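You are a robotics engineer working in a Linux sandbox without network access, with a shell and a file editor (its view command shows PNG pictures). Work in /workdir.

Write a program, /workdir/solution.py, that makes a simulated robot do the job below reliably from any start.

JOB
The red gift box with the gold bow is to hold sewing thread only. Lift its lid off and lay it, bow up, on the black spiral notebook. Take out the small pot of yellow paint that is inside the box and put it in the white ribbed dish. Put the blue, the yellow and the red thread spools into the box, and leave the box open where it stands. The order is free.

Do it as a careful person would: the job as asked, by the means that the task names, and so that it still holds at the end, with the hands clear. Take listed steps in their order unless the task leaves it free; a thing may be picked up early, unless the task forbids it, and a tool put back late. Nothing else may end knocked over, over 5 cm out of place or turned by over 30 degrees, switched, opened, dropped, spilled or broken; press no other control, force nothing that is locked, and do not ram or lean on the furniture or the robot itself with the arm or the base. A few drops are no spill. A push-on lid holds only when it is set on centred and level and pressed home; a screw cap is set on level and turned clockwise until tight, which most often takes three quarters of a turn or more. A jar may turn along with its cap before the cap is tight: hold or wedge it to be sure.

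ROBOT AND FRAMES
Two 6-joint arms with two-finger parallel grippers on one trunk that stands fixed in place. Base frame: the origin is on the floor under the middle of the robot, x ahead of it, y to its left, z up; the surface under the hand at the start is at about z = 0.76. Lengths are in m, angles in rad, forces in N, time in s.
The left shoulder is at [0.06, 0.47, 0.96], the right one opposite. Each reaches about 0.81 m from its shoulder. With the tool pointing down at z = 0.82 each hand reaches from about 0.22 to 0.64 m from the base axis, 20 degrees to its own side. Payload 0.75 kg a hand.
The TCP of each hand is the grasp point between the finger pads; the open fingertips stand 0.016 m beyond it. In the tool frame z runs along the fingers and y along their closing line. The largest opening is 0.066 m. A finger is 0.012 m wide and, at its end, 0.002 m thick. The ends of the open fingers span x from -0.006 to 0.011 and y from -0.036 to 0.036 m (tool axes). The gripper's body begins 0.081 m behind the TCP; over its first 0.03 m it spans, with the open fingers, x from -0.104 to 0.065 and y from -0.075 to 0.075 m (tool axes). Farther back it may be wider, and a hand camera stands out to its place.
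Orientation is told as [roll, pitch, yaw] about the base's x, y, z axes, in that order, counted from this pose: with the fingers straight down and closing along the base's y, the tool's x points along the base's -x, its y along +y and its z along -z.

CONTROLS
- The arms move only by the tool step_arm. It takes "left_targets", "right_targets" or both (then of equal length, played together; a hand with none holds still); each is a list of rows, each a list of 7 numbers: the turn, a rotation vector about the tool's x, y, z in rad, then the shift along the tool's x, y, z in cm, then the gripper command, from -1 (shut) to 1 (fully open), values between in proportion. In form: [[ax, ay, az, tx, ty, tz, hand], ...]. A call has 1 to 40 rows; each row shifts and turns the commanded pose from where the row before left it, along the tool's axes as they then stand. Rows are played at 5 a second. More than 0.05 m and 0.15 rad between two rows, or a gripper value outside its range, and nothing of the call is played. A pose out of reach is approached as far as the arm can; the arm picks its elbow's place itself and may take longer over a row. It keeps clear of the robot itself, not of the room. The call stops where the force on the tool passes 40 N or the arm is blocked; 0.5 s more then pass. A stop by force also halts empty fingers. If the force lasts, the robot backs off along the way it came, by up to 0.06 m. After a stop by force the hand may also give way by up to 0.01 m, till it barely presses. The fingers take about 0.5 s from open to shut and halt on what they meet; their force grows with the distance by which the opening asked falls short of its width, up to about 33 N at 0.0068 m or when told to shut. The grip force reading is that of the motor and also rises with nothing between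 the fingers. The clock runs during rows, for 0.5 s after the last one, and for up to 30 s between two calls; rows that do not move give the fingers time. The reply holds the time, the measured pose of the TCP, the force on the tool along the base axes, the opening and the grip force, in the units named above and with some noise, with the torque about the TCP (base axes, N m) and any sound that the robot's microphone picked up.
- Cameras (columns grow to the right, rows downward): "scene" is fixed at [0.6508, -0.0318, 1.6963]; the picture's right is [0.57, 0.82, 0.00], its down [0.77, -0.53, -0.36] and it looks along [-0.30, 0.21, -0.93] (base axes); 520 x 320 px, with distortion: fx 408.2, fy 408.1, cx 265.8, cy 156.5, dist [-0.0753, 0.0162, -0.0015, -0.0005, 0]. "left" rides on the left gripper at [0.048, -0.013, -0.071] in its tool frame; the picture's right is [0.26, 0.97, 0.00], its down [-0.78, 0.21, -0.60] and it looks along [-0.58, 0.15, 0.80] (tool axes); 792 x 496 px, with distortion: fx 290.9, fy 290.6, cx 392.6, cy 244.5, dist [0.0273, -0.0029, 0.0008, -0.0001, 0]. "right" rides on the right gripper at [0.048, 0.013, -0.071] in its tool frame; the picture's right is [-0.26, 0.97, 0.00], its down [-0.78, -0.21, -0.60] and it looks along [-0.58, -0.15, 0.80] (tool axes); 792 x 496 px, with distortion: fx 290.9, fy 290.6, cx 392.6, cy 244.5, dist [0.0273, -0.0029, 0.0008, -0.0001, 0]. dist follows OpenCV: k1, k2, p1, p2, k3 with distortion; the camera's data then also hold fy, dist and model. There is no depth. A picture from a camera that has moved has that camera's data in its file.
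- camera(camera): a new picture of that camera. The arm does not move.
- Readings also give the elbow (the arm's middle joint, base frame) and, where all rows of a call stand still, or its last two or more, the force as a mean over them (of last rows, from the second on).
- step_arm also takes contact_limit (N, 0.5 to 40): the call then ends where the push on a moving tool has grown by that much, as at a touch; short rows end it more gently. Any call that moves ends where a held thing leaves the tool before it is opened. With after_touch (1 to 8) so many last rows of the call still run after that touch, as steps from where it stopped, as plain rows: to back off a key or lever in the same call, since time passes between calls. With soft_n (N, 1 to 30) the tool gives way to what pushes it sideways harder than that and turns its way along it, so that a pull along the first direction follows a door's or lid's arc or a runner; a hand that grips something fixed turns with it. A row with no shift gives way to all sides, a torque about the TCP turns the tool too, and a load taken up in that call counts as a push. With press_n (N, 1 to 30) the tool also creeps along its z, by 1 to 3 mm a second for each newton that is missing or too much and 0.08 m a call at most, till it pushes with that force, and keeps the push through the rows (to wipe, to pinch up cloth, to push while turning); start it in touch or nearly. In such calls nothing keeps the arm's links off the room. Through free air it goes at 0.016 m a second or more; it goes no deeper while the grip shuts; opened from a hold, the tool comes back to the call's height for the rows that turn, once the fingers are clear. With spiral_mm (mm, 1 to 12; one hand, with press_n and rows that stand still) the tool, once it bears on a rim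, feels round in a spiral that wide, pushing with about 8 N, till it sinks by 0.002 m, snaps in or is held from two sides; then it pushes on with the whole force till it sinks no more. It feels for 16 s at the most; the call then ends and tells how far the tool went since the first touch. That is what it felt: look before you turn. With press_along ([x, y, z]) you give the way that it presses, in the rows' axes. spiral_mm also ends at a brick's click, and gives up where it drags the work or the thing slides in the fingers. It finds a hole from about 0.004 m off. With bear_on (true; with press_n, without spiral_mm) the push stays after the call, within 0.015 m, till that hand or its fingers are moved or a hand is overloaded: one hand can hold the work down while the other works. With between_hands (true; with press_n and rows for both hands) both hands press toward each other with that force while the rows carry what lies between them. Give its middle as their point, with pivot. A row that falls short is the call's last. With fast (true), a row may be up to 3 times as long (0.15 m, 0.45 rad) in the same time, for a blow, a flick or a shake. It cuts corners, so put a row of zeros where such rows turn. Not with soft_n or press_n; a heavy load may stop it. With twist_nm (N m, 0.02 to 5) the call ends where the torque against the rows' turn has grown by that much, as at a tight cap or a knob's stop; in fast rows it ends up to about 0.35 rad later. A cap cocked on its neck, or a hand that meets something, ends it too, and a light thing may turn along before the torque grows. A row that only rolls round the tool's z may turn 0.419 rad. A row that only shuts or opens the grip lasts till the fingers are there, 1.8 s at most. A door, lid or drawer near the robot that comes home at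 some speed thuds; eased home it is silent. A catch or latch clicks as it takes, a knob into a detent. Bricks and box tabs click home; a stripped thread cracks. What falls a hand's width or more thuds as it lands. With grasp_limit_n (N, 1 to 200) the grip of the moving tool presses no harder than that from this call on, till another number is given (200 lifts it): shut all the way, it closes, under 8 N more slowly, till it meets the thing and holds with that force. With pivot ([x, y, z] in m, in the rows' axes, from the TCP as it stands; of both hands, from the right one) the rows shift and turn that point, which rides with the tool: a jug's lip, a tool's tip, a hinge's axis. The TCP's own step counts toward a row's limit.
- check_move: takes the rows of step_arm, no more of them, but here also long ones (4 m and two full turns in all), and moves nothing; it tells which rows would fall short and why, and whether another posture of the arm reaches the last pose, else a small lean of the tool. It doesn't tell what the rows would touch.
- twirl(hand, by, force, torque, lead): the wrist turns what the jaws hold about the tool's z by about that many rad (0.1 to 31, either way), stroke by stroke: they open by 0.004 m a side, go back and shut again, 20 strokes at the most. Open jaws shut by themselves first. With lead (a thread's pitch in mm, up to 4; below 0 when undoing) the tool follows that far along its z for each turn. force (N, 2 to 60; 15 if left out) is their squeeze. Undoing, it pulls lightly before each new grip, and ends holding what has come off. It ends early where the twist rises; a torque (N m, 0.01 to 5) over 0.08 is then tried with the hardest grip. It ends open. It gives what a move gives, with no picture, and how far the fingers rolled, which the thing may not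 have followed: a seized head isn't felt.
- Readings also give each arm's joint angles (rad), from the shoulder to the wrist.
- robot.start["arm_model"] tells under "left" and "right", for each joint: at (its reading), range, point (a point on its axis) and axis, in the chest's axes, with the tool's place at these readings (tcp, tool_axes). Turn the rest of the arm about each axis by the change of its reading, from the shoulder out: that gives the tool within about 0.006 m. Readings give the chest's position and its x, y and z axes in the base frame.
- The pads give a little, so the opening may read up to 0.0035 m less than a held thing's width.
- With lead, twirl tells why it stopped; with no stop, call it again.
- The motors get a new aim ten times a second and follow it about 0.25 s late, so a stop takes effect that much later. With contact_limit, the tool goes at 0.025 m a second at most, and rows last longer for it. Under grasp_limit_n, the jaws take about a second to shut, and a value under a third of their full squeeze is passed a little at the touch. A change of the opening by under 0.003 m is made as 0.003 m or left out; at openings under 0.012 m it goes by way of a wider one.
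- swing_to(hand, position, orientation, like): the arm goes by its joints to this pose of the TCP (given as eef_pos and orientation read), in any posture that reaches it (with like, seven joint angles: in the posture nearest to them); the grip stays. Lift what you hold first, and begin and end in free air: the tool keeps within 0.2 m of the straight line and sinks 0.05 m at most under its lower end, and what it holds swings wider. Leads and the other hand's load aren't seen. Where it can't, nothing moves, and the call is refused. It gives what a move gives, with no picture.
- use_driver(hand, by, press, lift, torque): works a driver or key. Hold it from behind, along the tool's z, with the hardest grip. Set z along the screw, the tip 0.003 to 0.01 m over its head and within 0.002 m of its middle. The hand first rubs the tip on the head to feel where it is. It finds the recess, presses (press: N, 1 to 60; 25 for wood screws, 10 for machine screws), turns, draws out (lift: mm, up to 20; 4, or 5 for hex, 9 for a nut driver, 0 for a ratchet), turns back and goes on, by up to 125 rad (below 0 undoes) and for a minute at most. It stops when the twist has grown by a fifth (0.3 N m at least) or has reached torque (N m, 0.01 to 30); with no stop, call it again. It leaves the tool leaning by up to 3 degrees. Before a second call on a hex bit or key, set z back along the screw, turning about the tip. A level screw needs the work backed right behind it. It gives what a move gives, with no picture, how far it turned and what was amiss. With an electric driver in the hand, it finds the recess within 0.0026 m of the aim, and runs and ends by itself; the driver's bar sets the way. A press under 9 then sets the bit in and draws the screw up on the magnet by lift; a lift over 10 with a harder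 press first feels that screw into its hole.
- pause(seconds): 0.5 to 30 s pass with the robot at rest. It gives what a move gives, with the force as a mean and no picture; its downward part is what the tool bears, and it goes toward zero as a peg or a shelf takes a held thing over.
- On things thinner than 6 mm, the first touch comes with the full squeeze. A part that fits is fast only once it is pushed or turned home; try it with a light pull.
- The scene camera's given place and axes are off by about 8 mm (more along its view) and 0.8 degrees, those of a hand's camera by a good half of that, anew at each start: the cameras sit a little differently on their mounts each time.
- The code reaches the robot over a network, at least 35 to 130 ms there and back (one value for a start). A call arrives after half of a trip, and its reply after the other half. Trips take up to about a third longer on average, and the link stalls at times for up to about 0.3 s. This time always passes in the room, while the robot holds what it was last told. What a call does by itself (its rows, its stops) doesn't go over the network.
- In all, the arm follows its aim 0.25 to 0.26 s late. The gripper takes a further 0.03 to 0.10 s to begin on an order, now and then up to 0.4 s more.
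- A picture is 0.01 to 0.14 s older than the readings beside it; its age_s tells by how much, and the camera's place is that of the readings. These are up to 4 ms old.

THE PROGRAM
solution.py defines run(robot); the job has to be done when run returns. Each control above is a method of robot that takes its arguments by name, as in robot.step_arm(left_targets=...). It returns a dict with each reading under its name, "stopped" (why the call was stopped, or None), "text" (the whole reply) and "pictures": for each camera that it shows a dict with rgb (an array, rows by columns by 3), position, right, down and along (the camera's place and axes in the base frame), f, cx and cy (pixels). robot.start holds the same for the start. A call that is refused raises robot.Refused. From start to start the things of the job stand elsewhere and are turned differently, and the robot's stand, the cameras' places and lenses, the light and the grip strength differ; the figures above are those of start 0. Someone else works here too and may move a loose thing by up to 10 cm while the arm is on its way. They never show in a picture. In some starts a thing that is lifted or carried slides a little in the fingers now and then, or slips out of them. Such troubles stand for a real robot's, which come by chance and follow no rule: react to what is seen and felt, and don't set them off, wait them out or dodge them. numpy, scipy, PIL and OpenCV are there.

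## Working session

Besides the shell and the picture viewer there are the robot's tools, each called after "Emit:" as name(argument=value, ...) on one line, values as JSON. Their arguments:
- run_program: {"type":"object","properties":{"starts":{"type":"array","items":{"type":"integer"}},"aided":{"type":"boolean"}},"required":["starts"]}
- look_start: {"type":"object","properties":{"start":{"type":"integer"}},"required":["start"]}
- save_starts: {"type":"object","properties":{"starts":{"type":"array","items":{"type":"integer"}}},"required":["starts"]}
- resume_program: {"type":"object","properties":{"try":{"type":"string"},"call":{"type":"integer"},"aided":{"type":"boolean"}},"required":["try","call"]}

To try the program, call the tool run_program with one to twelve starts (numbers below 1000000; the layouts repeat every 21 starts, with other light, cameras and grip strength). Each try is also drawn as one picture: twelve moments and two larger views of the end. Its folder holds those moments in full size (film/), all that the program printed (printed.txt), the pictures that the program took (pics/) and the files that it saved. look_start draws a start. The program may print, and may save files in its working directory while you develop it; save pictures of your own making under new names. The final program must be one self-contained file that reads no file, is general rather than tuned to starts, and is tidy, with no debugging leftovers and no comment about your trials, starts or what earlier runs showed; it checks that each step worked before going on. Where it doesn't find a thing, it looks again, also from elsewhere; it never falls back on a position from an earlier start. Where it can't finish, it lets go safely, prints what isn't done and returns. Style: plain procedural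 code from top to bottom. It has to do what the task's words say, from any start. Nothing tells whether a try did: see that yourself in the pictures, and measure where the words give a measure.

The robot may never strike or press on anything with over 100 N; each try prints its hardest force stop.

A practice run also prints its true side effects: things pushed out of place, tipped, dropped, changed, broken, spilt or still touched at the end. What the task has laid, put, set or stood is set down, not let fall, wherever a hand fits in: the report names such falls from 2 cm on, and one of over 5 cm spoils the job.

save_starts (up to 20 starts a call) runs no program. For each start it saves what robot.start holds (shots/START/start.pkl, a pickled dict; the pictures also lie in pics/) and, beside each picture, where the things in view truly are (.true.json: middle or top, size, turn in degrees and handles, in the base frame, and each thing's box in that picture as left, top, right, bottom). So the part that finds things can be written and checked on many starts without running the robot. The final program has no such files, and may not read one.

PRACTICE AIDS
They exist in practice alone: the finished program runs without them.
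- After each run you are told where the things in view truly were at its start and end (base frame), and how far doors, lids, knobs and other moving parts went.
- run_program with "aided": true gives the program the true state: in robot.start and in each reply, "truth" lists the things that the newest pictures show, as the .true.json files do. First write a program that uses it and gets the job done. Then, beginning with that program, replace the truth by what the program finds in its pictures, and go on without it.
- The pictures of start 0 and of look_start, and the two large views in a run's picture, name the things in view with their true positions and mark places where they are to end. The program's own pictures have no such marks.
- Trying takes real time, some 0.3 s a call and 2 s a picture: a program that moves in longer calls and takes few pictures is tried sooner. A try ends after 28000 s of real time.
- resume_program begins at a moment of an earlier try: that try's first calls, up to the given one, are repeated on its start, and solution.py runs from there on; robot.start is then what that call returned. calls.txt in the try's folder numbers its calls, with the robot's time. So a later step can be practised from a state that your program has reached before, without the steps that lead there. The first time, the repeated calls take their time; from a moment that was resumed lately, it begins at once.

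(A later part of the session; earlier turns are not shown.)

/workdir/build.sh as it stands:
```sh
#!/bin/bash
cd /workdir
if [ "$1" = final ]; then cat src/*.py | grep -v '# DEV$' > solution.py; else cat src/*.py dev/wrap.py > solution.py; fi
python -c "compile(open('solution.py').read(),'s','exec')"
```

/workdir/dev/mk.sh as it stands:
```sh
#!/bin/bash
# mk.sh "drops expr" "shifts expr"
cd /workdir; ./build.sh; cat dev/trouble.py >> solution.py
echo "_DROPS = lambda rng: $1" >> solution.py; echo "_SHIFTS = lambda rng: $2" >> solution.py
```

```bash
cd /workdir && cat src/40_things.py
```

```text
# ---------------------------------------------------------------- what the things look like

def edge(points, outward, channel, contrast, front, back=np.zeros(3), thickness=1.0, reverse=-1.0):
    """Points on a contour, across which a channel drops by about this contrast on the way outward.

    It shows where the face with the normal front looks at the camera and the one with back does not.
    Reverse tells how much a rise counts, as where a white thing lies in the hand's shadow.
    """
    points, outward, front, back = np.broadcast_arrays(points, outward, front, back)
    blur = 1.0 if channel == "light" else 1.6
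    return SimpleNamespace(points=points.reshape(-1, 3), outward=blur * unit(outward).reshape(-1, 3),
                           faces=np.reshape([front, back], (2, -1, 3)), channel=channel,
                           contrast=contrast, thickness=thickness, reverse=reverse)


def joined(*edges):
    first = vars(edges[0])
    return SimpleNamespace(**{**first, **{key: np.concatenate([vars(one)[key] for one in edges], axis=-2)
                                          for key in ("points", "outward", "faces")}})


def circle(count, start=0.0):
    angles = start + np.arange(count) * 2 * np.pi / count
    return np.c_[np.cos(angles), np.sin(angles), np.zeros(count)]


def rectangle(half_x, half_y, count):
    """For each pair of opposite sides, points along them and their normals."""
    normals = circle(4)[:, None]
    along = np.cross(UP, normals) * np.linspace(-0.92, 0.92, count)[:, None]
    return [((normals + along)[first::2] * [half_x, half_y, 0], normals[first::2]) for first in (0, 1)]


def flanks(sides, turned, radius, heights, channel, contrast):
    """The upright contours of a body, between faces that are turned this far to both sides."""
    around = circle(sides, turned)
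    points = radius * around + np.multiply.outer(heights, UP)[:, None]
    faces = np.array([circle(sides), circle(sides, 2 * turned)])[:, None]
    return edge(points, around, channel, contrast, faces, faces[::-1])


def end_outline(radius, height, channel, contrast, **options):
    """The contour of a round body's end: its far half where the end shows, and else its near half."""
    around, end = circle(20), np.sign(height) * UP
    points = radius * around + height * UP
    return joined(edge(points, around + end, channel, contrast, end, around, **options),
                  edge(points, around + end, channel, contrast, around, end))


def spool_edges(colour, flange, flange_thickness):
    """The edges of a spool that stands, and of one that lies."""
    around, ends = circle(20), np.array([UP, -UP])[:, None]
    near_side = around - 0.15 * ends
    sides = flanks(12, np.pi / 12, 0.0122, [-0.009, -0.003, 0.003, 0.009], colour, 0.3)
    thread = joined(edge(0.014 * around + (0.0215 - flange_thickness) * ends, ends - around, colour, 0.3, ends, -near_side),
                    edge(0.012 * around - 0.0155 * ends, around - ends, colour, 0.3, near_side, -ends))
    standing = [edge(0.014 * around + 0.0213 * ends, around, flange, 0.1, ends, near_side, reverse=0.6),
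                edge(0.003 * circle(8) + 0.0215 * ends, circle(8), "light", -0.2, ends, thickness=0.002),
                joined(sides, thread)]
    lying = [flanks(12, np.pi / 12, 0.0122, np.linspace(-0.013, 0.013, 8), colour, 0.3), thread,
             *(end_outline(0.014, height, flange, 0.1, thickness=0.002, reverse=0.6) for height in (0.0213, -0.0213))]
    return standing, lying


def pot_edges():
    """The edges of the pot as it stands, and as it lies."""
    around = circle(24)
    near_side = around - 0.15 * UP
    standing = [edge(0.0205 * circle(32) + 0.022 * UP, circle(32), "light", 0.08, UP, reverse=0.6),
                joined(edge(0.021 * around + 0.0078 * UP, UP - around, "yellow", 0.4, near_side, thickness=0.001),
                       flanks(12, np.pi / 12, 0.0213, [-0.001, 0.002, 0.005], "yellow", 0.4),
                       edge(0.021 * around[::2] - 0.0035 * UP, around[::2] - UP, "yellow", 0.4, near_side[::2]))]
    lying = [end_outline(0.0205, 0.022, "light", 0.08, reverse=0.6),
             end_outline(0.021, -0.0222, "yellow", 0.3, thickness=0.001),
             edge(0.0205 * around + 0.0125 * UP, UP, "light", -0.15, around, thickness=0.0005),
             edge(0.019 * around + 0.0078 * UP, UP, "yellow", 0.4, around),
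             flanks(12, np.pi / 12, 0.019, np.linspace(0.0, 0.005, 5), "yellow", 0.4)]
    return standing, lying


def dish_edges():
    return [edge(radius * circle(32) + 0.023 * UP, way * circle(32), "light", 0.15, UP, thickness=0.002)
            for radius, way in ((0.045, 1), (0.0405, -1))]


def notebook_edges():
    return [joined(edge(points + 0.0065 * UP, normals + UP, "light", -0.25, UP, normals),
                   edge(points - 0.0045 * UP, normals - UP, "light", -0.25, normals))
            for points, normals in rectangle(0.0775, 0.105, 14)]


def lid_edges():
    sides = circle(2)[:, None]
    ribbon = 0.0094 * sides + np.outer(np.r_[-65:-24:8, 25:66:8], [0, 0.001, 0])
    corners = flanks(4, np.pi / 4, 0.0695 * np.sqrt(2), [-0.01, 0.0, 0.01], "red", 0.3)
    along, across = (edge(points + 0.014 * UP, normals + UP, "red", 0.3, UP, normals)
                     for points, normals in rectangle(0.0695, 0.0695, 10))
    return [joined(along, corners), across, edge(ribbon + 0.0145 * UP, sides, "yellow", 0.25, UP, thickness=0.006)]


def box_edges():
    pairs = rectangle(0.0647, 0.0647, 14)
    corners = flanks(4, np.pi / 4, 0.0655 * np.sqrt(2), np.linspace(-0.04, 0.04, 5), "red", 0.3)
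    foot = [edge(points[:, ::2] - 0.0485 * UP, normals - UP, "red", 0.3, normals) for points, normals in pairs]
    rim = [edge(points + 0.0485 * UP, -normals, "red", 0.12, UP, thickness=0.0) for points, normals in pairs]
    return [*rim, joined(*foot, corners)]


def make_things():
    """Each thing's frame lies in its middle, and half is half its size.

    A hollow thing has a wall and a floor. One that is to be moved has a home, the heights at which
    the pads may hold it, its width there, and the openings with which to go round it and to let it go.
    """
    def thing(name, half, edges, lying_edges=None, is_round=False, colour=None, wall=0.0, floor=0.0,
              home=None, holds=(), width=0.0, openings=()):
        return SimpleNamespace(name=name, half=np.array(half), edges=edges, lying_edges=lying_edges or edges,
                               is_round=is_round, colour=colour, wall=wall, floor=floor,
                               home=home, holds=holds, width=width, openings=openings,
                               pose=None, known=False, grasp=None, relayed=False, fell=False, failures=0)

    def spool(colour, *flange):
        return thing(colour + " spool", (0.014, 0.014, 0.0215), *spool_edges(colour, *flange), is_round=True,
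                     colour=colour, home=box, holds=(0.004, 0.008), width=0.022, openings=(0.04, 0.036))

    box = thing("box", (0.0655, 0.0655, 0.0485), box_edges(), wall=0.0035, floor=0.004)
    notebook = thing("notebook", (0.0775, 0.105, 0.0065), notebook_edges())
    dish = thing("dish", (0.045, 0.045, 0.023), dish_edges(), is_round=True, wall=0.006, floor=0.008)
    lid = thing("lid", (0.0695, 0.0695, 0.0145), lid_edges(),
                home=notebook, holds=(0.027,), width=0.016, openings=(0.04, 0.04))
    pot = thing("pot", (0.022, 0.022, 0.0225), *pot_edges(), is_round=True, colour="yellow",
                home=dish, holds=(0.005, 0.009, 0.0125, 0.016), width=0.04, openings=(0.052, 0.048))
    things = [lid, pot, spool("blue", "light", 0.0028), spool("yellow", "warm", 0.0045), spool("red", "light", 0.0028),
              box, notebook, dish]
    return {one.name: one for one in things}


def hull_points(thing, heights=(-1, 1)):
    """Points round the thing's side, at these shares of its half height."""
    around = circle(16) if thing.is_round else circle(16) / np.abs(circle(16)).max(1, keepdims=True)
    return np.concatenate([(around + height * UP) * thing.half for height in heights])


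def finger_points(width):
    """Points on the outer faces of both fingers, in the tool's frame."""
    z, back, front, outside = 0.001 * np.array(FINGER).T
    points = [np.c_[back + share * (front - back), side * (outside + width / 2), z]
              for side in (1, -1) for share in (0.0, 0.5, 1.0)]
    return np.reshape(points, (2, -1, 3))


# ---------------------------------------------------------------- finding things

def pixels(view, points):
    """Where points of the camera's frame lie in the picture."""
    flat = points @ view.lens.T
    return flat[..., :2] / np.maximum(flat[..., 2:], 1e-3)


def prepare(view, hiding=()):
    """Split the picture into channels, blank where the fingers or these bodies hide the room."""
    view.camera = camera_pose(view, view.arm.error)
    tool = kinematics(view.arm, view.joints, view.arm.error)[0]
    hidden = (view.rgb.max(2) == 0).astype(np.uint8)
    fingers = finger_points(view.width)
    inner = fingers * [1, 0, 1] + np.sign(fingers) * [0, view.width / 2, 0]
    for body in [*np.concatenate([fingers, inner], axis=1), *hiding]:
        outline = pixels(view, apply(np.linalg.inv(view.camera) @ tool, body))
        cv2.fillConvexPoly(hidden, cv2.convexHull(outline.astype(np.int32)), 1)
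    balanced = cv2.GaussianBlur((view.rgb / np.exp(view.arm.cast)).astype(np.float32), (0, 0), 0.6)
    red, green, blue = np.log(balanced + 12).transpose(2, 0, 1)
    blank = np.where(cv2.dilate(hidden, np.ones((7, 7), np.uint8)), np.float32("nan"), np.float32(0))
    view.channels = {"light": blank + (red + green + blue) / 3,
                     "warm": blank + red - blue,
                     "red": blank + np.maximum(red - green - np.maximum(0.7 * (green - blue), 2 * (blue - green)) - 0.03, 0),
                     "yellow": blank + np.maximum(np.minimum(red, green) - blue - 0.2, 0),
                     "blue": blank + 1.5 * np.maximum(blue - np.maximum(red - 0.15, green) - 0.05, 0)}
    view.sight = np.full(np.array(red.shape) // 2, np.inf, np.float32)
    return view


def limit_sight(cell, thing, view):
    """Note for every second pixel at which depth the box or its lid would hide the thing."""
    view.sight[:] = np.inf
    rows, columns = 2 * np.indices(view.sight.shape)
    rays = np.stack([columns, rows, np.ones_like(rows)], axis=-1) @ np.linalg.inv(view.lens).T
    for one in others(cell, thing):
        if one.name in ("box", "lid"):
            eye = np.linalg.inv(one.pose) @ view.camera
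            crossings = (np.array([-one.half, one.half]) - eye[:3, 3])[:, None, None] / (rays @ eye[:3, :3].T)
            entries, leaves = crossings.min(0), crossings.max(0).min(-1)
            stops = np.where((entries.argmax(-1) == 2) & bool(one.wall), leaves, entries.max(-1))
            view.sight = np.minimum(view.sight, np.where(entries.max(-1) < leaves, stops + 0.005, np.inf), dtype=np.float32)


def projections_of(view, poses):
    return (view.lens @ np.linalg.inv(view.camera)[:3] @ poses).astype(np.float32)


def sample(view, channel, projections, points):
    rows = projections.reshape(-1, 4) @ np.c_[points, np.ones(len(points))].T.astype(np.float32)
    u, v, depth = rows.reshape(len(projections), 3, -1).transpose(1, 0, 2)
    depth = np.maximum(depth, 1e-4)
    values = cv2.remap(view.channels[channel], u / depth, v / depth, cv2.INTER_LINEAR, borderValue=float("nan"))
    values[depth > cv2.remap(view.sight, 0.5 * u / depth, 0.5 * v / depth, cv2.INTER_NEAREST)] = np.nan
    return values


def match(thing, poses, view, gap):
    """How well the picture shows the thing at each pose, from 0 to 1, sampled this far beside its edges.

    Each kind of edge that faces the camera has to show, and one that is out of sight counts as doubtful.
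    """
    projections = projections_of(view, poses)
    eyes = np.einsum("nji,nj->ni", poses[:, :3, :3], view.camera[:3, 3] - poses[:, :3, 3])
    total, facing_count, shown_count = np.zeros((3, len(poses)))
    for one in thing.edges if is_upright(poses[0]) else thing.lying_edges:
        front, back = (eyes @ face.T > np.sum(face * one.points, 1) for face in one.faces)
        drop = (sample(view, one.channel, projections, one.points - min(gap, one.thickness) * one.outward)
                - sample(view, one.channel, projections, one.points + gap * one.outward))
        facing = front & ~back
        shown = facing & np.isfinite(drop)
        hits = np.tanh(drop / one.contrast)
        hits = np.where(shown, np.maximum(hits, -one.reverse * hits), 0).sum(1)
        total += facing.sum(1) * np.log((np.maximum(hits, 0) + 0.6) / (shown.sum(1) + 2))
        facing_count += facing.sum(1)
        shown_count += shown.sum(1)
    return np.exp(total / np.maximum(facing_count, 1)) * shown_count / (shown_count + 3)


def evidence(thing, poses, views, gap):
    return np.concatenate([sum(match(thing, poses[first:first + 2000], view, gap) ** 2 for view in views)
                           for first in range(0, len(poses), 2000)])


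def nudged(pose, steps, axes):
    """The pose after each of these shifts along and turns about the axes of a frame."""
    moves = np.tile(np.eye(4), (len(steps), 1, 1))
    moves[:, :3, 3], moves[:, :3, :3] = steps[:, :3], Rotation.from_rotvec(steps[:, 3:]).as_matrix()
    return axes @ moves @ (np.linalg.inv(axes) @ pose)


def coarseness(thing):
    return 0.14 * thing.half[0] + 0.002


def refine(cell, thing, pose, views, spread):
    """The best pose near this one. Spread tells how far it may shift along and turn about the base's axes."""
    axes, widest = frame(position=pose[:3, 3]), max(spread[:3])
    finest = min(0.001, 0.005 * min(np.linalg.norm((view.camera - pose)[:3, 3]) for view in views))
    steps = cell.random.standard_normal((1500, 6))
    for gap in np.geomspace(min(0.8 * coarseness(thing), widest), finest, 12):
        score = evidence(thing, nudged(pose, steps * spread, axes), views, gap)
        best = steps[np.argsort(-score / (1 + 0.02 * np.sum(steps ** 2, 1)))[:20]]
        steps = (best.mean(0) + 0.22 * cell.random.standard_normal((250, 20)) @ (best - best.mean(0))
                 + 0.25 * gap / widest * cell.random.standard_normal((250, 6)))
    return nudged(pose, best.mean(0)[None] * spread, axes)[0]


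def sureness(thing, pose, views):
    """How well the two best pictures show the thing."""
    return np.mean(np.sort([match(thing, pose[None], view, 0.0018)[0] for view in views])[-2:])


def is_upright(pose):
    return abs(pose[2, 2]) > 0.9


def has_toppled(thing):
    return thing.is_round and not is_upright(thing.pose)


def refine_at_rest(cell, thing, pose, views):
    """Refine the pose of a thing that rests. Its height and tilt are left alone where one picture is all."""
    several = len(views) > 1
    shift = max(0.005, 0.6 * coarseness(thing)) if several else 0.003
    tilt = 0.08 * (several and thing.name == "lid")
    yaw = 0.0 if thing.is_round and is_upright(pose) else 0.15 if thing.is_round else 0.05 if several else 0.02
    return refine(cell, thing, pose, views, np.array([shift, shift, 0.004 if several else 0.0005, tilt, tilt, yaw]))


def resting_ways(thing):
    """Ever less likely ways in which the thing may rest: its rotations, and the heights of its middle."""
    radius, height = thing.half[0], thing.half[2]
    if thing.name == "lid":
        yield spins(30)[:15], [height + 0.071, height + 0.013]
        yield spins(30)[:15], [height + 0.097, height]
        yield [yaw @ turn(0.55 * way) for yaw in spins(24)[:12] for way in circle(4)], [height + 0.04]
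    elif not thing.is_round:
        yield spins(36)[:18], [height]
    elif not thing.home:
        yield spins(1), [height]
    else:
        yield spins(1), [height + 0.002, height + 0.011]
        yield spins(16)[:16 if thing.name == "pot" else 8] @ turn([0.0, np.pi / 2, 0.0]), [radius + 0.002, radius + 0.011]


def shows_colour(thing, places, view):
    projections = projections_of(view, poses_at(places, spins(1)))
    return np.concatenate([np.any(sample(view, thing.colour, part, 0.8 * hull_points(thing, [0])) > 0.25, axis=1)
                           for part in np.array_split(projections, 10)])


def likely_poses(cell, thing, views, rotations, heights):
    """The few poses in the work area, with these rotations and heights, at which the thing roughly shows."""
    places = grid(*(np.arange(low, high, coarseness(thing)) for low, high in WORK_AREA), TABLE + np.array(heights))
    if thing.colour:
        coloured = np.any([shows_colour(thing, places, view) for view in views], axis=0)
        places = places[coloured & (room_at(cell, thing, places) > 0.3 * thing.half[0])]
    if not len(places):
        return []
    poses = poses_at(places, rotations)
    score, likely = evidence(thing, poses, views, coarseness(thing)), []
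    for _ in range(6):
        likely.append(poses[np.argmax(score)])
        score[np.linalg.norm(poses[:, :3, 3] - likely[-1][:3, 3], axis=1) < 0.012] = 0
    return likely


def candidates(cell, thing, views):
    """Where these pictures may show the thing, as sureness and pose, the surest first."""
    def fitted(start, credit=0.0):
        pose = refine_at_rest(cell, thing, start, views)
        return sureness(thing, pose, views) + credit, pose

    for view in views:
        limit_sight(cell, thing, view)
    fits = [] if thing.pose is None else [fitted(thing.pose, LAST_PLACE_CREDIT * thing.known)]
    for rotations, heights in resting_ways(thing):
        if any(sure > PLAIN for sure, _ in fits):
            break
        fits += [fitted(start) for start in likely_poses(cell, thing, views, rotations, heights)]
    return sorted(fits, key=lambda fit: -fit[0])


def search(cell, thing, views, needed):
    """Note the thing's pose if these pictures show it, and tell whether they do."""
    sure, pose = [*candidates(cell, thing, views), (0.0, np.eye(4))][0]
    print(' . search', thing.name, int(thing.known), len(views), np.round(pose[:3, 3], 4), 'tilt %.0f' % np.degrees(tilt_of(pose)), 'sure %.2f' % sure)  # DEV
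    thing.known = sure > needed
    if thing.known:
        thing.pose = pose
    return thing.known
```

```bash
cd /workdir && cat src/50_plan.py src/60_act.py
```

```text
# ---------------------------------------------------------------- planning

def hand_points(arm, width):
    points = [*finger_points(width)]
    for x0, x1, y0, y1, z in BODY:
        count = 8 + (x1 - x0) * (y1 - y0) // 200
        shares = np.r_[grid([0, 1], [0, 0.5, 1]), np.c_[np.arange(count) * 0.618 % 1, np.linspace(0, 1, count)]]
        points.append(0.001 * np.c_[[x0, y0] + shares * [x1 - x0, y1 - y0], np.full(len(shares), z)] * [1, arm.side, 1])
    return np.concatenate(points)


def distance(thing, points):
    """How far the points lie outside the thing."""
    def corner(across, up):
        return np.hypot(np.maximum(across, 0), np.maximum(up, 0)) + np.minimum(np.maximum(across, up), 0)

    x, y, z = np.moveaxis(apply(np.linalg.inv(thing.pose).astype(np.float32), points), -1, 0)
    half_x, half_y, half_z = thing.half.tolist()
    across = np.hypot(x, y) - half_x if thing.is_round else corner(np.abs(x) - half_x, np.abs(y) - half_y)
    outside = corner(across, np.abs(z) - half_z)
    if thing.wall:
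        return np.maximum(outside, -corner(across + thing.wall, thing.floor - half_z - z))
    if thing.name == "lid":
        return np.minimum(outside, corner(corner(np.abs(x) - 0.043, np.abs(y) - 0.01), np.abs(z - 0.025) - 0.013))
    return outside


def others(cell, thing):
    return [one for one in cell.things.values() if one is not thing and one.known]


def room_at(cell, thing, points):
    """How far each point lies from everything but this thing."""
    return np.min([np.ones(len(points)), *(distance(one, points) for one in others(cell, thing))], axis=0)


def clearance(cell, thing, poses, points):
    """How near these points come, at each pose, to the table and to everything but this thing."""
    points = apply(poses.astype(np.float32), points.astype(np.float32))
    nearest = points[..., 2].min(1) - TABLE
    for one in others(cell, thing):
        near = np.linalg.norm(poses[:, :3, 3] - one.pose[:3, 3], axis=1) < 0.15 + np.linalg.norm(one.half)
        nearest[near] = np.minimum(nearest[near], distance(one, points[near]).min(1))
    return nearest


def rate(cell, arm, thing, hands, points, needed):
    """The merit of hand poses: room around the hand first, then an upright hand and an unwound wrist."""
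    way = wrist_way(arm, hands)
    reach = np.linalg.norm(way + (0.035 if thing.name == "lid" else 0.005) * UP, axis=1)
    bend, roll = wrist_angles(arm, hands)
    tilt = np.arccos(np.clip(-hands[:, 2, 2], -1, 1))
    usable = ((reach < WRIST_REACH) & (bend > 0.2) & (roll < 2.2) & (tilt < 0.95)
              & (np.sum(hands[:, :2, 2] * unit(way[:, :2]), axis=1) > -0.4)
              & (np.abs(hands[:, 2, 1]) < MOST_SLANT))
    room = np.full(len(hands), -1.0)
    room[usable] = clearance(cell, thing, hands[usable], points)
    strain = 0.004 * tilt + 0.0005 * roll + 0.25 * np.maximum(reach - EASY_REACH, 0)
    poor_sight = 0.02 * np.maximum(hands[:, 2, 0], 0)
    merit = np.minimum(room, 0.006) + 0.1 * np.minimum(room, 0.025) - strain - poor_sight
    return np.where(room >= needed, merit, -np.inf)


def home_places(thing):
    """The poses in which the thing would rest in its home, and a liking for each."""
    home = thing.home
    rise_by = (home.floor - home.half[2] if home.wall else home.half[2]) + thing.half[2]
    offsets = np.arange(-0.04, 0.041, 0.008) if home.name == "box" else [0.0]
    poses = home.pose @ poses_at(grid(offsets, offsets, [rise_by]), spins(72 if home.is_round else 4))
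    return poses, 0.05 * (poses[:, :2, 3] - home.pose[:2, 3]) @ [0.9, -0.4]


def spare_places(cell, thing):
    """Poses on bare table where both arms reach the thing, and a liking for each."""
    places = grid(np.arange(0.28, 0.47, 0.015), np.arange(-0.12, 0.17, 0.015), [TABLE])
    spots = poses_at(places, spins(1))
    patch = np.concatenate([share * (thing.half[0] + 0.012) * circle(12) for share in (0.3, 0.65, 1.0)])
    rough = [np.std(sample(view, "light", projections_of(view, spots), patch), axis=1) for view in cell.overview]
    bare = np.sum(np.array(rough) < 0.05, axis=0) >= 2
    room = room_at(cell, thing, places + 0.01 * UP) - thing.half[0]
    stretch = np.max([np.linalg.norm(places[:, :2] - arm.shoulder[:2], axis=1) for arm in cell.arms], axis=0)
    liking = 0.1 * np.minimum(room, 0.04) - 0.1 * np.maximum(stretch - EASY_REACH, 0) - 0.01 * np.abs(places[:, 0] - 0.35)
    best = [k for k in np.argsort(-liking) if bare[k] and room[k] > 0.01][:4]
    poses, liking = poses_at(places[best] + thing.half[2] * UP, spins(24)), np.repeat(liking[best], 24)
    if has_toppled(thing):
        lying = np.concatenate([turn(yaw * UP) @ turn([0.0, -np.pi / 2, 0.0]) @ spins(24) for yaw in (-0.5, 0.0, 0.5)])
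        poses = np.r_[poses, poses_at(places[best] + thing.half[0] * UP, lying)]
        liking = np.r_[liking, np.repeat(liking, 3) - 0.03]
    return poses, liking


def best_place(cell, arm, thing, grasp, places, needed):
    """The merit of the best of the places for this grasp, and the thing's pose there."""
    poses, liking = places
    if not len(poses):
        return -np.inf, None
    points = np.r_[hand_points(arm, thing.openings[1]), apply(np.linalg.inv(grasp), hull_points(thing, (0, 1)))]
    merit = rate(cell, arm, thing, poses @ grasp, points, needed) + liking
    return merit.max(), poses[merit.argmax()]


def best_grasp(cell, thing, places, needed):
    """The arm, the turn of the thing's frame and the hand's pose in that frame that serve best, or None."""
    turns = spins(72 if thing.is_round else 2)
    if thing.name.endswith("spool"):
        turns = np.r_[turns, turns @ DOWN]
    turns = poses_at(np.zeros((1, 3)), turns)
    tilts = np.radians(np.arange(-177, 180, 6) if has_toppled(thing) else np.arange(-51, 52, 3))
    best, plan = -np.inf, None
    for arm, hold, tilt in itertools.product(cell.arms, thing.holds, tilts):
        grasp = hand_pose(hold * UP, 0.0, tilt) @ frame(position=-PAD)
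        picks = rate(cell, arm, thing, thing.pose @ turns @ grasp, hand_points(arm, thing.openings[0]), needed)
        if np.isfinite(picks.max()):
            merit = picks.max() + best_place(cell, arm, thing, grasp, places, needed)[0] - 0.3 * hold
            if merit > best:
                best, plan = merit, (arm, turns[picks.argmax()], grasp)
    return plan


def options(cell, thing):
    """Where to take the thing and with how much room: home if that goes well, else first to a spare place."""
    yield True, home_places(thing), 0.004
    if not thing.relayed:
        yield False, spare_places(cell, thing), 0.004
    yield True, home_places(thing), 0.0005
    yield False, spare_places(cell, thing), 0.001


# ---------------------------------------------------------------- looking

def holds_load(arm):
    return bool(arm.held) and arm.width > 0.5 * arm.held.width


def load_points(arm):
    """The outline of what the hand holds, in the tool's frame."""
    return [apply(np.linalg.inv(arm.held.grasp), 1.08 * hull_points(arm.held))] if arm.held else []


def survey(cell, scatter):
    """Pictures of the whole work area, taken by each hand that is free."""
    views = []
    for arm in cell.arms[::-1]:
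        for place, heading, tilt in SURVEY * (not arm.held):
            offset = scatter * cell.random.uniform(-1, 1, 3)
            travel(cell, arm, overview_pose(arm, place + offset * [0.04, 0.04, 0], heading + 25 * offset[2], tilt))
            views.append(take_view(cell, arm))
    return views


def look_for(cell, things, turned=0.0):
    """Look at the first thing's place from three sides, and return those of the things that don't show."""
    place = things[0].pose[:3, 3]
    arm = min(cell.arms, key=lambda arm: np.linalg.norm(place - arm.shoulder) - 0.1 * arm.side + bool(arm.held))
    dx, dy, _ = place - arm.shoulder
    views = []
    for heading, tilt in ((-0.7, 0.1), (0.0, 0.0), (0.7, 0.1)):
        pose = hand_pose([*place[:2], TABLE + 0.03], np.arctan2(dy, dx) + heading + turned, tilt)
        pose = leaned(arm, pose @ frame(position=[0.03, 0.0, -0.19]), pose[:3, 3], EASY_REACH)
        travel(cell, arm, at_height(pose, max(pose[2, 3], CRUISE)))
        views.append(prepare(take_view(cell, arm), load_points(arm)))
    return [thing for thing in things if not search(cell, thing, views, PROOF)]


def standing_in(box, thing):
    return at_height(box.pose, TABLE + box.floor + thing.half[2])


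def hints(cell, thing):
    """Poses at which a lost thing may be: its last one, one in the box, and those that new overviews suggest."""
    if thing.pose is not None:
        yield thing.pose
    if thing.is_round and thing.home:
        yield standing_in(cell.things["box"], thing)
    for _ in range(2):
        cell.overview = [prepare(view) for view in survey(cell, 1.0)]
        yield from (pose for _, pose in candidates(cell, thing, cell.overview)[:2])


def find(cell, *things):
    """Look for things near the first one's last place, and follow every hint of those that don't show there."""
    for thing in things if things[0].pose is None else look_for(cell, things):
        for thing.pose in hints(cell, thing):
            if not look_for(cell, [thing], cell.random.uniform(-0.9, 0.9)):
                break
        else:
            raise Trouble(f"the {thing.name} was not found")


def inspect(cell, home):
    """Look for a home and for what is believed to rest there."""
    find(cell, home, *[thing for thing in cell.things.values() if thing.home is home and is_home(thing)])


def is_home(thing):
    home = thing.home
    if not (thing.known and home.known):
        return False
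    local = np.linalg.inv(home.pose) @ thing.pose
    off = np.abs(local[:3, 3])
    if home.name == "notebook":
        return off[0] < 0.02 and off[1] < 0.04 and off[2] < 0.028 and tilt_of(local) < 0.07
    if home.name == "dish":
        return np.hypot(*off[:2]) < 0.018 and off[2] < 0.013 and tilt_of(local) < 0.3
    return max(off[:2]) < 0.055 and off[2] < 0.035


def note_closed_box(cell):
    """Till the lid has been lifted, the box stands under it."""
    lid, box = cell.things["lid"], cell.things["box"]
    if lid.grasp is None:
        box.pose, box.known = frame(turn(yaw_of(lid.pose) * UP), [*lid.pose[:2, 3], TABLE + box.half[2]]), True


def get_bearings(cell):
    """Calibrate the arms, find what shows, and take the height of the table from the closed box."""
    lid = cell.things["lid"]
    views = survey(cell, 0.0)
    for _ in range(2):
        if calibrate(cell, views) >= 80:
            break
        views += survey(cell, 1.0)
    for arm in cell.arms:
        arm.cast = colour_cast([view for view in views if view.arm is arm])
    cell.overview = [prepare(view) for view in views]
    if not search(cell, lid, cell.overview, FAR_PROOF):
        find(cell, lid)
    too_high = lid.pose[2, 3] - (TABLE + 0.0855)
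    for arm in cell.arms:
        arm.error[10] -= too_high
    for view in cell.overview:
        view.camera = camera_pose(view, view.arm.error)
    lid.pose = shifted(lid.pose, -too_high * UP)
    note_closed_box(cell)
    for thing in cell.things.values():
        if thing.name not in ("lid", "box", "pot"):
            search(cell, thing, cell.overview, FAR_PROOF)


def glance(cell, thing, view):
    """Tell whether one close picture shows the thing where it should be, and if so correct its pose."""
    limit_sight(cell, thing, view)
    pose = refine_at_rest(cell, thing, thing.pose, [view])
    print(' . glance', thing.name, np.round(1000 * (pose - thing.pose)[:3, 3], 1), 'sure %.2f' % sureness(thing, pose, [view]))  # DEV
    needed = GLIMPSE if thing.is_round else PROOF
    shows = sureness(thing, pose, [view]) > needed and np.linalg.norm((pose - thing.pose)[:3, 3]) < 0.012
    if shows:
        thing.pose = pose
    return shows


def check_load(cell, arm, view):
    """Make sure that the thing is still held, and see whether it has slid down or swung between the pads."""
    thing, tool = arm.held, tool_pose(arm)
    if not holds_load(arm):
        raise Trouble(f"the {thing.name} has left the hand")
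    level = unit(np.cross(UP, tool[:3, 1]))
    pads = frame(np.transpose([level, tool[:3, 1], np.cross(level, tool[:3, 1])]), apply(tool, PAD[None])[0])
    before = tool @ np.linalg.inv(thing.grasp)
    swings = np.linspace(-0.16, 0.16, 9) if thing.is_round else np.linspace(-0.4, 0.4, 21)
    steps = grid(np.linspace(-0.003, 0.003, 7), [-0.0015, 0.0, 0.0015], np.arange(-0.004, 0.022, 0.001), [0], swings, [0])
    poses = nudged(before, steps, pads)
    doubt = 1 + 0.08 * np.linalg.norm(steps / [0.004, 0.004, 0.01, 1, 0.2, 1], axis=1)
    pose = poses[np.argmax(evidence(thing, poses, [view], 0.0006 if thing.is_round else 0.001) / doubt)]
    _FITS.append(dict(at=view.call, name=thing.name, start=before, pose=pose, calls=[view.call], held=True, errors=[x.error.copy() for x in cell.arms]))  # DEV
    print(' . load', thing.name, np.round(1000 * pads[:3, :3].T @ (pose - before)[:3, 3], 1), np.round(np.degrees(pads[:3, :3].T @ turn_between(before, pose)), 1), 'sure %.2f -> %.2f' % (sureness(thing, before, [view]), sureness(thing, pose, [view])), 'w', arm.width)  # DEV
    if sureness(thing, pose, [view]) > max(0.5, 1.4 * sureness(thing, before, [view])):
        # A round thing that has swung a little rights itself as it is set down.
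        thing.grasp = np.linalg.inv(frame(before[:3, :3], pose[:3, 3]) if thing.is_round else pose) @ tool


# ---------------------------------------------------------------- moving things

def viewpoint(pose, height):
    """A pose at this height over a grasp, drawn back so that the camera has the place in sight."""
    back = 0.6 * UP - pose[:3, 2]
    return shifted(pose, back / back[2] * (height - pose[2, 3]))


def pick_up(cell, thing, arm, turned, grasp):
    def target():
        return thing.pose @ turned @ grasp

    def look_again():
        if not glance(cell, thing, prepare(take_view(cell, arm))):
            raise Trouble(f"the {thing.name} is not where it was")

    def go_down(pose):
        if lower(cell, arm, pose) > 0.005:
            raise Trouble(f"something is in the way down to the {thing.name}")

    arm.grip = grip_for(thing.openings[0])
    stretch = reach_of(arm, shifted(target(), (0.035 if thing.name == "lid" else 0.005) * UP))
    travel(cell, arm, viewpoint(target(), max(target()[2, 3] + 0.08, 0.9)), CRUISE, stretch)
    look_again()
    move(cell, arm, at_height(raised(target(), 0.06), tool_pose(arm)[2, 3]))
    go_down(raised(target(), 0.03))
    play(cell, arm, still_rows(arm, 2))
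    look_again()
    go_down(target())
    print(' . at grasp', np.round(1000 * (tool_pose(arm) - target())[:3, 3], 1), np.round(np.degrees(turn_between(target(), tool_pose(arm))), 1))  # DEV
    set_opening(cell, arm, 0.0)
    print(' . width', arm.width)  # DEV
    if not -0.005 < arm.width - thing.width < 0.007:
        raise Trouble(f"the fingers did not close on the {thing.name}")
    arm.held, thing.known = thing, False
    thing.grasp = np.linalg.inv(thing.pose @ turned) @ tool_pose(arm)
    rise(cell, arm, tool_pose(arm)[2, 3] + 0.045)
    check_load(cell, arm, prepare(take_view(cell, arm)))


def carry_over(cell, arm, goal, at_home):
    """Carry the load, no higher than needed, to where the camera sees the goal and any rim around it."""
    thing, home = arm.held, arm.held.home
    start, end = tool_pose(arm), goal @ thing.grasp
    rim = frame(end[:3, :3], home.pose[:3, 3] + home.half[2] * UP) @ frame(position=[home.half[0] - 0.03, 0, 0])
    points = np.concatenate([hand_points(arm, arm.width), *load_points(arm)])
    for height in [*np.arange(max(start[2, 3], end[2, 3] + 0.045), CRUISE, 0.01), CRUISE]:
        stop = viewpoint(rim if at_home and home.wall else end, height)
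        path = [*poses_between(arm, at_height(start, height), stop, 0.01),
                *poses_between(arm, stop, at_height(end, height), 0.01)]
        if clearance(cell, thing, np.array(path), points).min() > 0.02:
            break
    travel(cell, arm, stop, height, reach_of(arm, shifted(end, 0.005 * UP)))


def is_near(poses, pose):
    return np.abs((poses - pose)[..., :3, :] * [1, 1, 1, 20]).max(axis=(-2, -1)) < 0.35


def choose_place(cell, arm, to_home, earlier):
    """Whether the held thing can go home, and the pose to set it down in, near the earlier choice if that serves."""
    thing = arm.held
    for at_home in (True, False) if to_home and thing.home.known else (False,):
        poses, liking = home_places(thing) if at_home else spare_places(cell, thing)
        places = poses, liking + 0.02 * is_near(poses, earlier)
        merit, goal = best_place(cell, arm, thing, thing.grasp, places, -0.003 if at_home else 0.002)
        if np.isfinite(merit):
            return at_home, goal
    raise Trouble(f"there is no room to set the {thing.name} down")


def put_down(cell, arm, to_home):
    """Set the held thing down in its home or on a spare place. Tell which it was."""
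    thing, home = arm.held, arm.held.home
    at_home, goal = choose_place(cell, arm, to_home, np.eye(4))
    found_anew = False
    for _ in range(4):
        carry_over(cell, arm, goal, at_home)
        view = take_view(cell, arm)
        check_load(cell, arm, prepare(view))
        lost = at_home and home.wall and not glance(cell, home, prepare(view, load_points(arm))) and not found_anew
        if lost:
            inspect(cell, home)
            found_anew = True
        earlier = goal
        at_home, goal = choose_place(cell, arm, to_home, earlier)
        if is_near(goal, earlier) and not lost:
            break
    else:
        raise Trouble(f"no steady place was seen for the {thing.name}")
    end = shifted(goal @ thing.grasp, -0.001 * UP)
    move(cell, arm, at_height(raised(end, 0.045), tool_pose(arm)[2, 3]))
    left = lower(cell, arm, end)
    print(' . at place', np.round(1000 * (tool_pose(arm) - end)[:3, 3], 1), np.round(np.degrees(turn_between(end, tool_pose(arm))), 1), at_home)  # DEV
    if left > 0.02:
        raise Trouble(f"something is in the way down for the {thing.name}")
    arm.held, thing.pose, thing.known, thing.fell = None, goal, True, False
    set_opening(cell, arm, thing.openings[1])
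    rise(cell, arm, CRUISE)
    return at_home


def fetch(cell, thing):
    """Take a thing one leg of its way home, and look where it has come to rest."""
    for to_home, places, needed in options(cell, thing):
        plan = best_grasp(cell, thing, places, needed)
        if plan:
            break
    else:
        raise Trouble(f"no hand gets at the {thing.name}")
    print(' . plan', thing.name, plan[0].name, 'home' if to_home else 'spare', needed, 'tilt %.0f hold %.4f' % (np.degrees(np.arcsin(-plan[2][2, 0])), (plan[2] @ [*PAD, 1])[2]))  # DEV
    pick_up(cell, thing, *plan)
    thing.relayed = not put_down(cell, plan[0], to_home)
    if thing.relayed:
        find(cell, thing)
    else:
        inspect(cell, thing.home)
        if not is_home(thing):
            raise Trouble(f"the {thing.name} does not rest in its place as it should")


def let_go(cell, arm):
    """Set down what the hand still holds, on bare table or else where it is, and get the hand clear."""
    thing = arm.held
    if holds_load(arm):
        with attempt():
            rise(cell, arm, tool_pose(arm)[2, 3] + 0.045)
            put_down(cell, arm, False)
    if arm.held:
        thing.pose, thing.fell = tool_pose(arm) @ np.linalg.inv(thing.grasp), True
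        if holds_load(arm):
            with attempt():
                lower(cell, arm, shifted(tool_pose(arm), (TABLE + thing.half[2] - thing.pose[2, 3]) * UP))
        arm.held = None
    if arm.grip == -1:
        set_opening(cell, arm, arm.width + 0.012)
    with attempt():
        rise(cell, arm, CRUISE)


# ---------------------------------------------------------------- the job

def undone(cell):
    """The things that aren't home. The lid and the pot are also set down anew where they have fallen into place."""
    return [thing for thing in cell.things.values()
            if thing.home and (not is_home(thing) or thing.fell and thing.home.name != "box")]


def next_thing(cell):
    """First a thing that is lost, then the lid and the pot while they are at the box, then what has failed least."""
    def rank(thing):
        if not thing.known:
            return -1 if thing.name == "pot" and thing.pose is None else -2
        at_box = np.linalg.norm((thing.pose - box.pose)[:2, 3]) < 0.1
        return -1 if at_box and thing.home is not box else thing.failures

    box = cell.things["box"]
    return min(undone(cell), key=rank, default=None)


def advance(cell, thing):
    """Do the next step that brings the thing home."""
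    box = cell.things["box"]
    if thing.name == "pot" and thing.pose is None:
        thing.pose = standing_in(box, thing)
        find(cell, box, thing)
    elif not thing.known:
        find(cell, thing)
    elif not thing.home.known:
        find(cell, thing.home)
    else:
        note_closed_box(cell)
        fetch(cell, thing)


def work(cell):
    for _ in range(MOST_STEPS):
        thing = next_thing(cell)
        if thing and thing.failures == MOST_FAILURES:
            return
        try:
            if thing:
                advance(cell, thing)
                continue
            for name in ("notebook", "dish", "box"):
                inspect(cell, cell.things[name])
            if not undone(cell):
                return
        except Trouble as trouble:
            print(f"Trouble: {trouble}.")
            for arm in cell.arms:
                let_go(cell, arm)
            if thing:
                thing.known, thing.failures = False, thing.failures + 1


def run(robot):
    cell = SimpleNamespace(robot=robot, arms=[make_arm(robot.start, name) for name in ("left", "right")],
                           things=make_things(), overview=[], random=np.random.default_rng(0))
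    take_readings(cell, robot.start)
    with attempt():
        get_bearings(cell)
        work(cell)
        for arm in cell.arms:
            park(cell, arm)
    for thing in undone(cell):
        print(f"Not done: the {thing.name} is not set in its place, the {thing.home.name}.")
```

```bash
cd /workdir && bash dev/mk.sh "{}" "{n: round(rng.uniform(0.02,0.1),3) for n in ['lid','notebook','dish','blue spool','box']}" && cat dev/sum.py
```

```text
import sys,re,pickle,numpy as np,glob,os,collections
np.set_printoptions(suppress=True,precision=1,linewidth=200)
def vec(s): return np.array([float(x) for x in s.split()])
G=collections.defaultdict(list); S=collections.defaultdict(list)
for run in sys.argv[1:]:
    run=os.path.basename(run); N=open(f'/workdir/runs/{run}/notes.txt').read()
    g=np.array([vec(m) for m in re.findall(r'at grasp \[(.*?)\]',N)]); p=np.array([vec(m) for m in re.findall(r'at place \[(.*?)\]',N)])
    for n,s in re.findall(r'glance (.*?) \[.*sure (\S+)',N): G[n.split()[-1]].append(float(s))
    for n,k,v,s in re.findall(r'search (.*?) (\d+) (\d+) \[.*sure (\S+)',N): S[n.split()[-1]+('/far' if int(v)>3 else '')].append(float(s))
    ld=[(int(c),n,vec(a),vec(b),float(s0),float(s1)) for c,n,a,b,s0,s1 in re.findall(r'\[(\d+)\]  . load (.*?) \[(.*?)\] \[(.*?)\] sure (\S+) -> (\S+)',N)]
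    print(run,'legs',len(p),'| grasp xy %.1f z %.1f..%.1f'%(np.hypot(*g[:,:2].T).max(),g[:,2].min(),g[:,2].max()),'| place xy %.1f z %.1f..%.1f'%(np.hypot(*p[:,:2].T).max(),p[:,2].min(),p[:,2].max()),'| surveys',len(set(re.findall(r'\[(\d+)\]  . search .* \d \d\d ',N))))
    for c,n,a,b,s0,s1 in ld:
        if s1>max(0.42,1.4*s0) and (abs(a[2])>4.5 or abs(b[1])>10) or s1<0.42 and n!='lid': print('     load',c,n,a,'rot %.0f'%b[1],s0,s1)
    for l in N.splitlines():
        if ' . ' not in l or 'stopped' in l: print('    ',l[:150])
print('glance',{k:sorted(v)[:3] for k,v in G.items()}); print('search',{k:sorted(v)[:2] for k,v in S.items()})
```

Emit:
run_program(starts=[101,104,107,110], aided=true)

```text
start 101: the program ran to its end; ended at 644 s after 407 calls; force stops 0; side effects: none; picture: runs/020_start101/film.png
truly, at the start (base frame, m): box lid middle [0.5, 0.1, 0.857], turned -90.0 degrees; sketchbook middle [0.44, 0.277, 0.766], turned -79.0 degrees; bead dish top [0.631, 0.066, 0.768], turned 103.0 degrees; thread spool middle [0.326, 0.018, 0.781], turned -120.0 degrees; thread spool middle [0.44, -0.039, 0.781], turned 48.0 degrees; thread spool middle [0.329, 0.078, 0.781], turned 86.0 degrees; moss bag middle [0.339, -0.25, 0.77]; spare gift box middle [0.5, 0.1, 0.808], turned -90.0 degrees; display base middle [0.55, -0.135, 0.766], turned -90.0 degrees; silicone finger cap middle [0.548, 0.407, 0.767], turned 161.0 degrees; bead dish middle [0.631, 0.066, 0.783], turned 103.0 degrees; silicone finger cap middle [0.6, 0.423, 0.767], turned -137.0 degrees
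truly, at the end (base frame, m): box lid middle [0.446, 0.275, 0.799], turned 9.0 degrees; sketchbook middle [0.44, 0.277, 0.766], turned -79.0 degrees; yellow paint pot middle [0.634, 0.064, 0.789], turned -30.0 degrees; bead dish top [0.631, 0.066, 0.768], turned 103.0 degrees; thread spool middle [0.5, 0.139, 0.785], turned -160.0 degrees; spare box top [0.495, 0.108, 0.764], turned -101.0 degrees; thread spool middle [0.518, 0.093, 0.785], turned 98.0 degrees; thread spool middle [0.485, 0.11, 0.785], turned 132.0 degrees; moss bag middle [0.339, -0.25, 0.77]; silicone finger cap middle [0.548, 0.407, 0.767], turned 161.0 degrees; silicone finger cap middle [0.6, 0.423, 0.767], turned -137.0 degrees; spare gift box middle [0.495, 0.108, 0.808], turned -101.0 degrees
truly, parts that move: doll head turns from 0 (shut) to 90 (open) degrees: 0 at the start, 0 to 0 on the way, 0 at the end; glue gun trigger turns from 0 (shut) to 17 (open) degrees: -0 at the start, -0 to -0 on the way, -0 at the end; doll right arm turns from 0 (shut) to 60 (open) degrees: -0 at the start, -0 to -0 on the way, -0 at the end
[-1] PLAN {} {'lid': 0.039, 'notebook': 0.066, 'dish': 0.092, 'blue spool': 0.049, 'box': 0.049}
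[30] MADE-UP SHIFT lid [-0.006 -0.039  0.   ]
[30] MADE-UP SHIFT notebook [-0.066 -0.007  0.   ]
[32] Trouble: the lid is not where it was.
[79] Trouble: the lid does not rest in its place as it should.
[181] MADE-UP SHIFT blue spool [0.04  0.028 0.   ]
[181] MADE-UP SHIFT box [-0.049  0.003  0.   ]
[184] Trouble: the blue spool is not where it was.

start 104: the program ran to its end; ended at 843 s after 550 calls; force stops 0; side effects: none; picture: runs/020_start104/film.png
truly, at the start (base frame, m): box lid middle [0.5, 0.1, 0.857], turned -90.0 degrees; sketchbook middle [0.417, 0.348, 0.766], turned -174.0 degrees; bead dish top [0.561, -0.024, 0.768], turned -177.0 degrees; thread spool middle [0.427, -0.181, 0.781], turned 119.0 degrees; thread spool middle [0.419, -0.121, 0.781], turned 66.0 degrees; thread spool middle [0.286, 0.084, 0.781], turned -6.0 degrees; moss bag middle [0.339, -0.25, 0.77]; spare gift box middle [0.5, 0.1, 0.808], turned -90.0 degrees; bead dish middle [0.561, -0.024, 0.783], turned -177.0 degrees; display base middle [0.55, -0.135, 0.766], turned -90.0 degrees
truly, at the end (base frame, m): box lid middle [0.413, 0.347, 0.799], turned 5.0 degrees; sketchbook middle [0.417, 0.348, 0.766], turned -174.0 degrees; yellow paint pot middle [0.565, -0.025, 0.789], turned -120.0 degrees; bead dish top [0.561, -0.024, 0.768], turned -177.0 degrees; thread spool middle [0.478, 0.101, 0.785], turned 168.0 degrees; spare box top [0.502, 0.101, 0.764], turned -91.0 degrees; thread spool middle [0.51, 0.118, 0.785], turned 40.0 degrees; thread spool middle [0.544, 0.101, 0.785], turned 52.0 degrees; moss bag middle [0.339, -0.25, 0.77]; silicone finger cap middle [0.548, 0.408, 0.767], turned 161.0 degrees; silicone finger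 cap middle [0.6, 0.423, 0.767], turned -137.0 degrees; paint rag middle [0.608, -0.367, 0.761], its own corners [[0.498, -0.274, 0.761], [0.513, -0.471, 0.761], [0.711, -0.457, 0.761], [0.696, -0.26, 0.761]], 100% lying open
truly, parts that move: doll head turns from 0 (shut) to 90 (open) degrees: 0 at the start, 0 to 0 on the way, 0 at the end; doll right arm turns from 0 (shut) to 60 (open) degrees: -0 at the start, -0 to -0 on the way, -0 at the end; glue gun trigger turns from 0 (shut) to 17 (open) degrees: -0 at the start, -0 to -0 on the way, -0 at the end; glue gun switch slides from 0 (shut) to 8 (open) mm: 8 at the start, 8 to 8 on the way, 8 at the end; loaded glue stick slides from 0 (shut) to 110 (open) mm: 0 at the start, 0 to 0 on the way, 0 at the end; glue gun stand turns from 70 (shut) to 0 (open) degrees: 0 at the start, 0 to 0 on the way, 0 at the end
[-1] PLAN {} {'lid': 0.073, 'notebook': 0.084, 'dish': 0.077, 'blue spool': 0.085, 'box': 0.039}
[30] MADE-UP SHIFT lid [-0.072  0.013  0.   ]
[30] MADE-UP SHIFT notebook [-0.064  0.054  0.   ]
[32] Trouble: the lid is not where it was.
[80] Trouble: the lid does not rest in its place as it should.
[92] MADE-UP SHIFT dish [-0.07  -0.033  0.   ]
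[245] MADE-UP SHIFT blue spool [0.045 0.072 0.   ]
[245] MADE-UP SHIFT box [0.036 0.016 0.   ]
[249] Trouble: the blue spool is not where it was.

start 107: the program ran to its end; ended at 822 s after 511 calls; force stops 0; side effects: none; picture: runs/020_start107/film.png
truly, at the start (base frame, m): box lid middle [0.5, 0.1, 0.857], turned -90.0 degrees; sketchbook middle [0.364, 0.314, 0.766], turned -10.0 degrees; bead dish top [0.55, -0.04, 0.768], turned -90.0 degrees; thread spool middle [0.456, -0.065, 0.781], turned -104.0 degrees; thread spool middle [0.427, -0.12, 0.781], turned 80.0 degrees; thread spool middle [0.387, -0.059, 0.781], turned 44.0 degrees; moss bag middle [0.339, -0.25, 0.77]; spare gift box middle [0.5, 0.1, 0.808], turned -90.0 degrees; bead dish middle [0.55, -0.04, 0.783], turned -90.0 degrees; display base middle [0.55, -0.135, 0.766], turned -90.0 degrees; silicone finger cap middle [0.548, 0.408, 0.767], turned 161.0 degrees
truly, at the end (base frame, m): box lid middle [0.365, 0.316, 0.799], turned -13.0 degrees; sketchbook middle [0.364, 0.314, 0.766], turned -10.0 degrees; yellow paint pot middle [0.552, -0.041, 0.789], turned -155.0 degrees; bead dish top [0.55, -0.04, 0.768], turned -90.0 degrees; thread spool middle [0.471, 0.093, 0.785], turned -55.0 degrees; spare box top [0.501, 0.1, 0.764], turned -91.0 degrees; thread spool middle [0.503, 0.116, 0.785], turned 63.0 degrees; thread spool middle [0.542, 0.099, 0.785], turned 93.0 degrees; moss bag middle [0.339, -0.25, 0.77]; silicone finger cap middle [0.548, 0.408, 0.767], turned 161.0 degrees; silicone finger cap middle [0.6, 0.423, 0.767], turned -137.0 degrees; paint rag middle [0.608, -0.367, 0.761], its own corners [[0.498, -0.274, 0.761], [0.513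, -0.471, 0.761], [0.711, -0.457, 0.761], [0.696, -0.26, 0.761]], 100% lying open
truly, parts that move: doll head turns from 0 (shut) to 90 (open) degrees: 0 at the start, 0 to 0 on the way, 0 at the end; glue gun trigger turns from 0 (shut) to 17 (open) degrees: -0 at the start, -0 to -0 on the way, -0 at the end; glue gun switch slides from 0 (shut) to 8 (open) mm: 8 at the start, 8 to 8 on the way, 8 at the end; glue gun stand turns from 70 (shut) to 0 (open) degrees: 0 at the start, 0 to 0 on the way, 0 at the end; doll right arm turns from 0 (shut) to 60 (open) degrees: -0 at the start, -0 to -0 on the way, -0 at the end; loaded glue stick slides from 0 (shut) to 110 (open) mm: 0 at the start, 0 to 0 on the way, 0 at the end
[-1] PLAN {} {'lid': 0.085, 'notebook': 0.095, 'dish': 0.052, 'blue spool': 0.046, 'box': 0.097}
[30] MADE-UP SHIFT lid [-0.022 -0.082  0.   ]
[30] MADE-UP SHIFT notebook [0.08  0.051 0.   ]
[32] Trouble: the lid is not where it was.
[80] Trouble: the lid does not rest in its place as it should.
[92] MADE-UP SHIFT dish [ 0.028 -0.044  0.   ]
[199] MADE-UP SHIFT blue spool [-0.043 -0.015  0.   ]
[199] MADE-UP SHIFT box [0.038 0.089 0.   ]
[203] Trouble: the blue spool is not where it was.

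start 110: the program ran to its end; ended at 721 s after 469 calls; force stops 0; side effects: none; picture: runs/020_start110/film.png
truly, at the start (base frame, m): box lid middle [0.5, 0.1, 0.857], turned -90.0 degrees; sketchbook middle [0.365, 0.274, 0.766], turned 90.0 degrees; bead dish top [0.55, -0.04, 0.768], turned -90.0 degrees; thread spool middle [0.424, -0.069, 0.781], turned 79.0 degrees; thread spool middle [0.328, -0.124, 0.781], turned 29.0 degrees; thread spool middle [0.294, 0.044, 0.781], turned 129.0 degrees; moss bag middle [0.339, -0.25, 0.77]; spare gift box middle [0.5, 0.1, 0.808], turned -90.0 degrees; display base middle [0.55, -0.135, 0.766], turned -90.0 degrees; bead dish middle [0.55, -0.04, 0.783], turned -90.0 degrees; silicone finger cap middle [0.548, 0.408, 0.767], turned 161.0 degrees; silicone finger cap middle [0.6, 0.423, 0.767], turned -137.0 degrees
truly, at the end (base frame, m): box lid middle [0.365, 0.272, 0.799], turned 0.0 degrees; sketchbook middle [0.365, 0.274, 0.766], turned 90.0 degrees; yellow paint pot middle [0.544, -0.041, 0.789], turned -130.0 degrees; bead dish top [0.55, -0.04, 0.768], turned -90.0 degrees; thread spool middle [0.55, 0.1, 0.785], turned 144.0 degrees; spare box top [0.513, 0.102, 0.764], turned -90.0 degrees; thread spool middle [0.517, 0.096, 0.785], turned 92.0 degrees; thread spool middle [0.502, 0.129, 0.785], turned 99.0 degrees; moss bag middle [0.339, -0.25, 0.77]; silicone finger cap middle [0.548, 0.408, 0.767], turned 161.0 degrees; silicone finger cap middle [0.6, 0.423, 0.767], turned -137.0 degrees; paint rag middle [0.608, -0.367, 0.761], its own corners [[0.498, -0.274, 0.761], [0.513, -0.471, 0.761], [0.711, -0.457, 0.761], [0.696, -0.26, 0.761]], 100% lying open
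truly, parts that move: doll head turns from 0 (shut) to 90 (open) degrees: 0 at the start, 0 to 0 on the way, 0 at the end; glue gun trigger turns from 0 (shut) to 17 (open) degrees: -0 at the start, -0 to -0 on the way, -0 at the end; glue gun switch slides from 0 (shut) to 8 (open) mm: 8 at the start, 8 to 8 on the way, 8 at the end; glue gun stand turns from 70 (shut) to 0 (open) degrees: 0 at the start, 0 to 0 on the way, 0 at the end; doll right arm turns from 0 (shut) to 60 (open) degrees: -0 at the start, -0 to -0 on the way, -0 at the end; loaded glue stick slides from 0 (shut) to 110 (open) mm: 0 at the start, 0 to 0 on the way, 0 at the end
[-1] PLAN {} {'lid': 0.033, 'notebook': 0.045, 'dish': 0.07, 'blue spool': 0.034, 'box': 0.06}
[30] MADE-UP SHIFT lid [ 0.027 -0.018  0.   ]
[30] MADE-UP SHIFT notebook [0.042 0.016 0.   ]
[32] Trouble: the lid is not where it was.
[86] Trouble: the lid does not rest in its place as it should.
[98] MADE-UP SHIFT dish [-0.036 -0.06   0.   ]
[252] MADE-UP SHIFT blue spool [-0.034  0.002  0.   ]
[252] MADE-UP SHIFT box [-0.055  0.023  0.   ]
[255] Trouble: the blue spool is not where it was.
```

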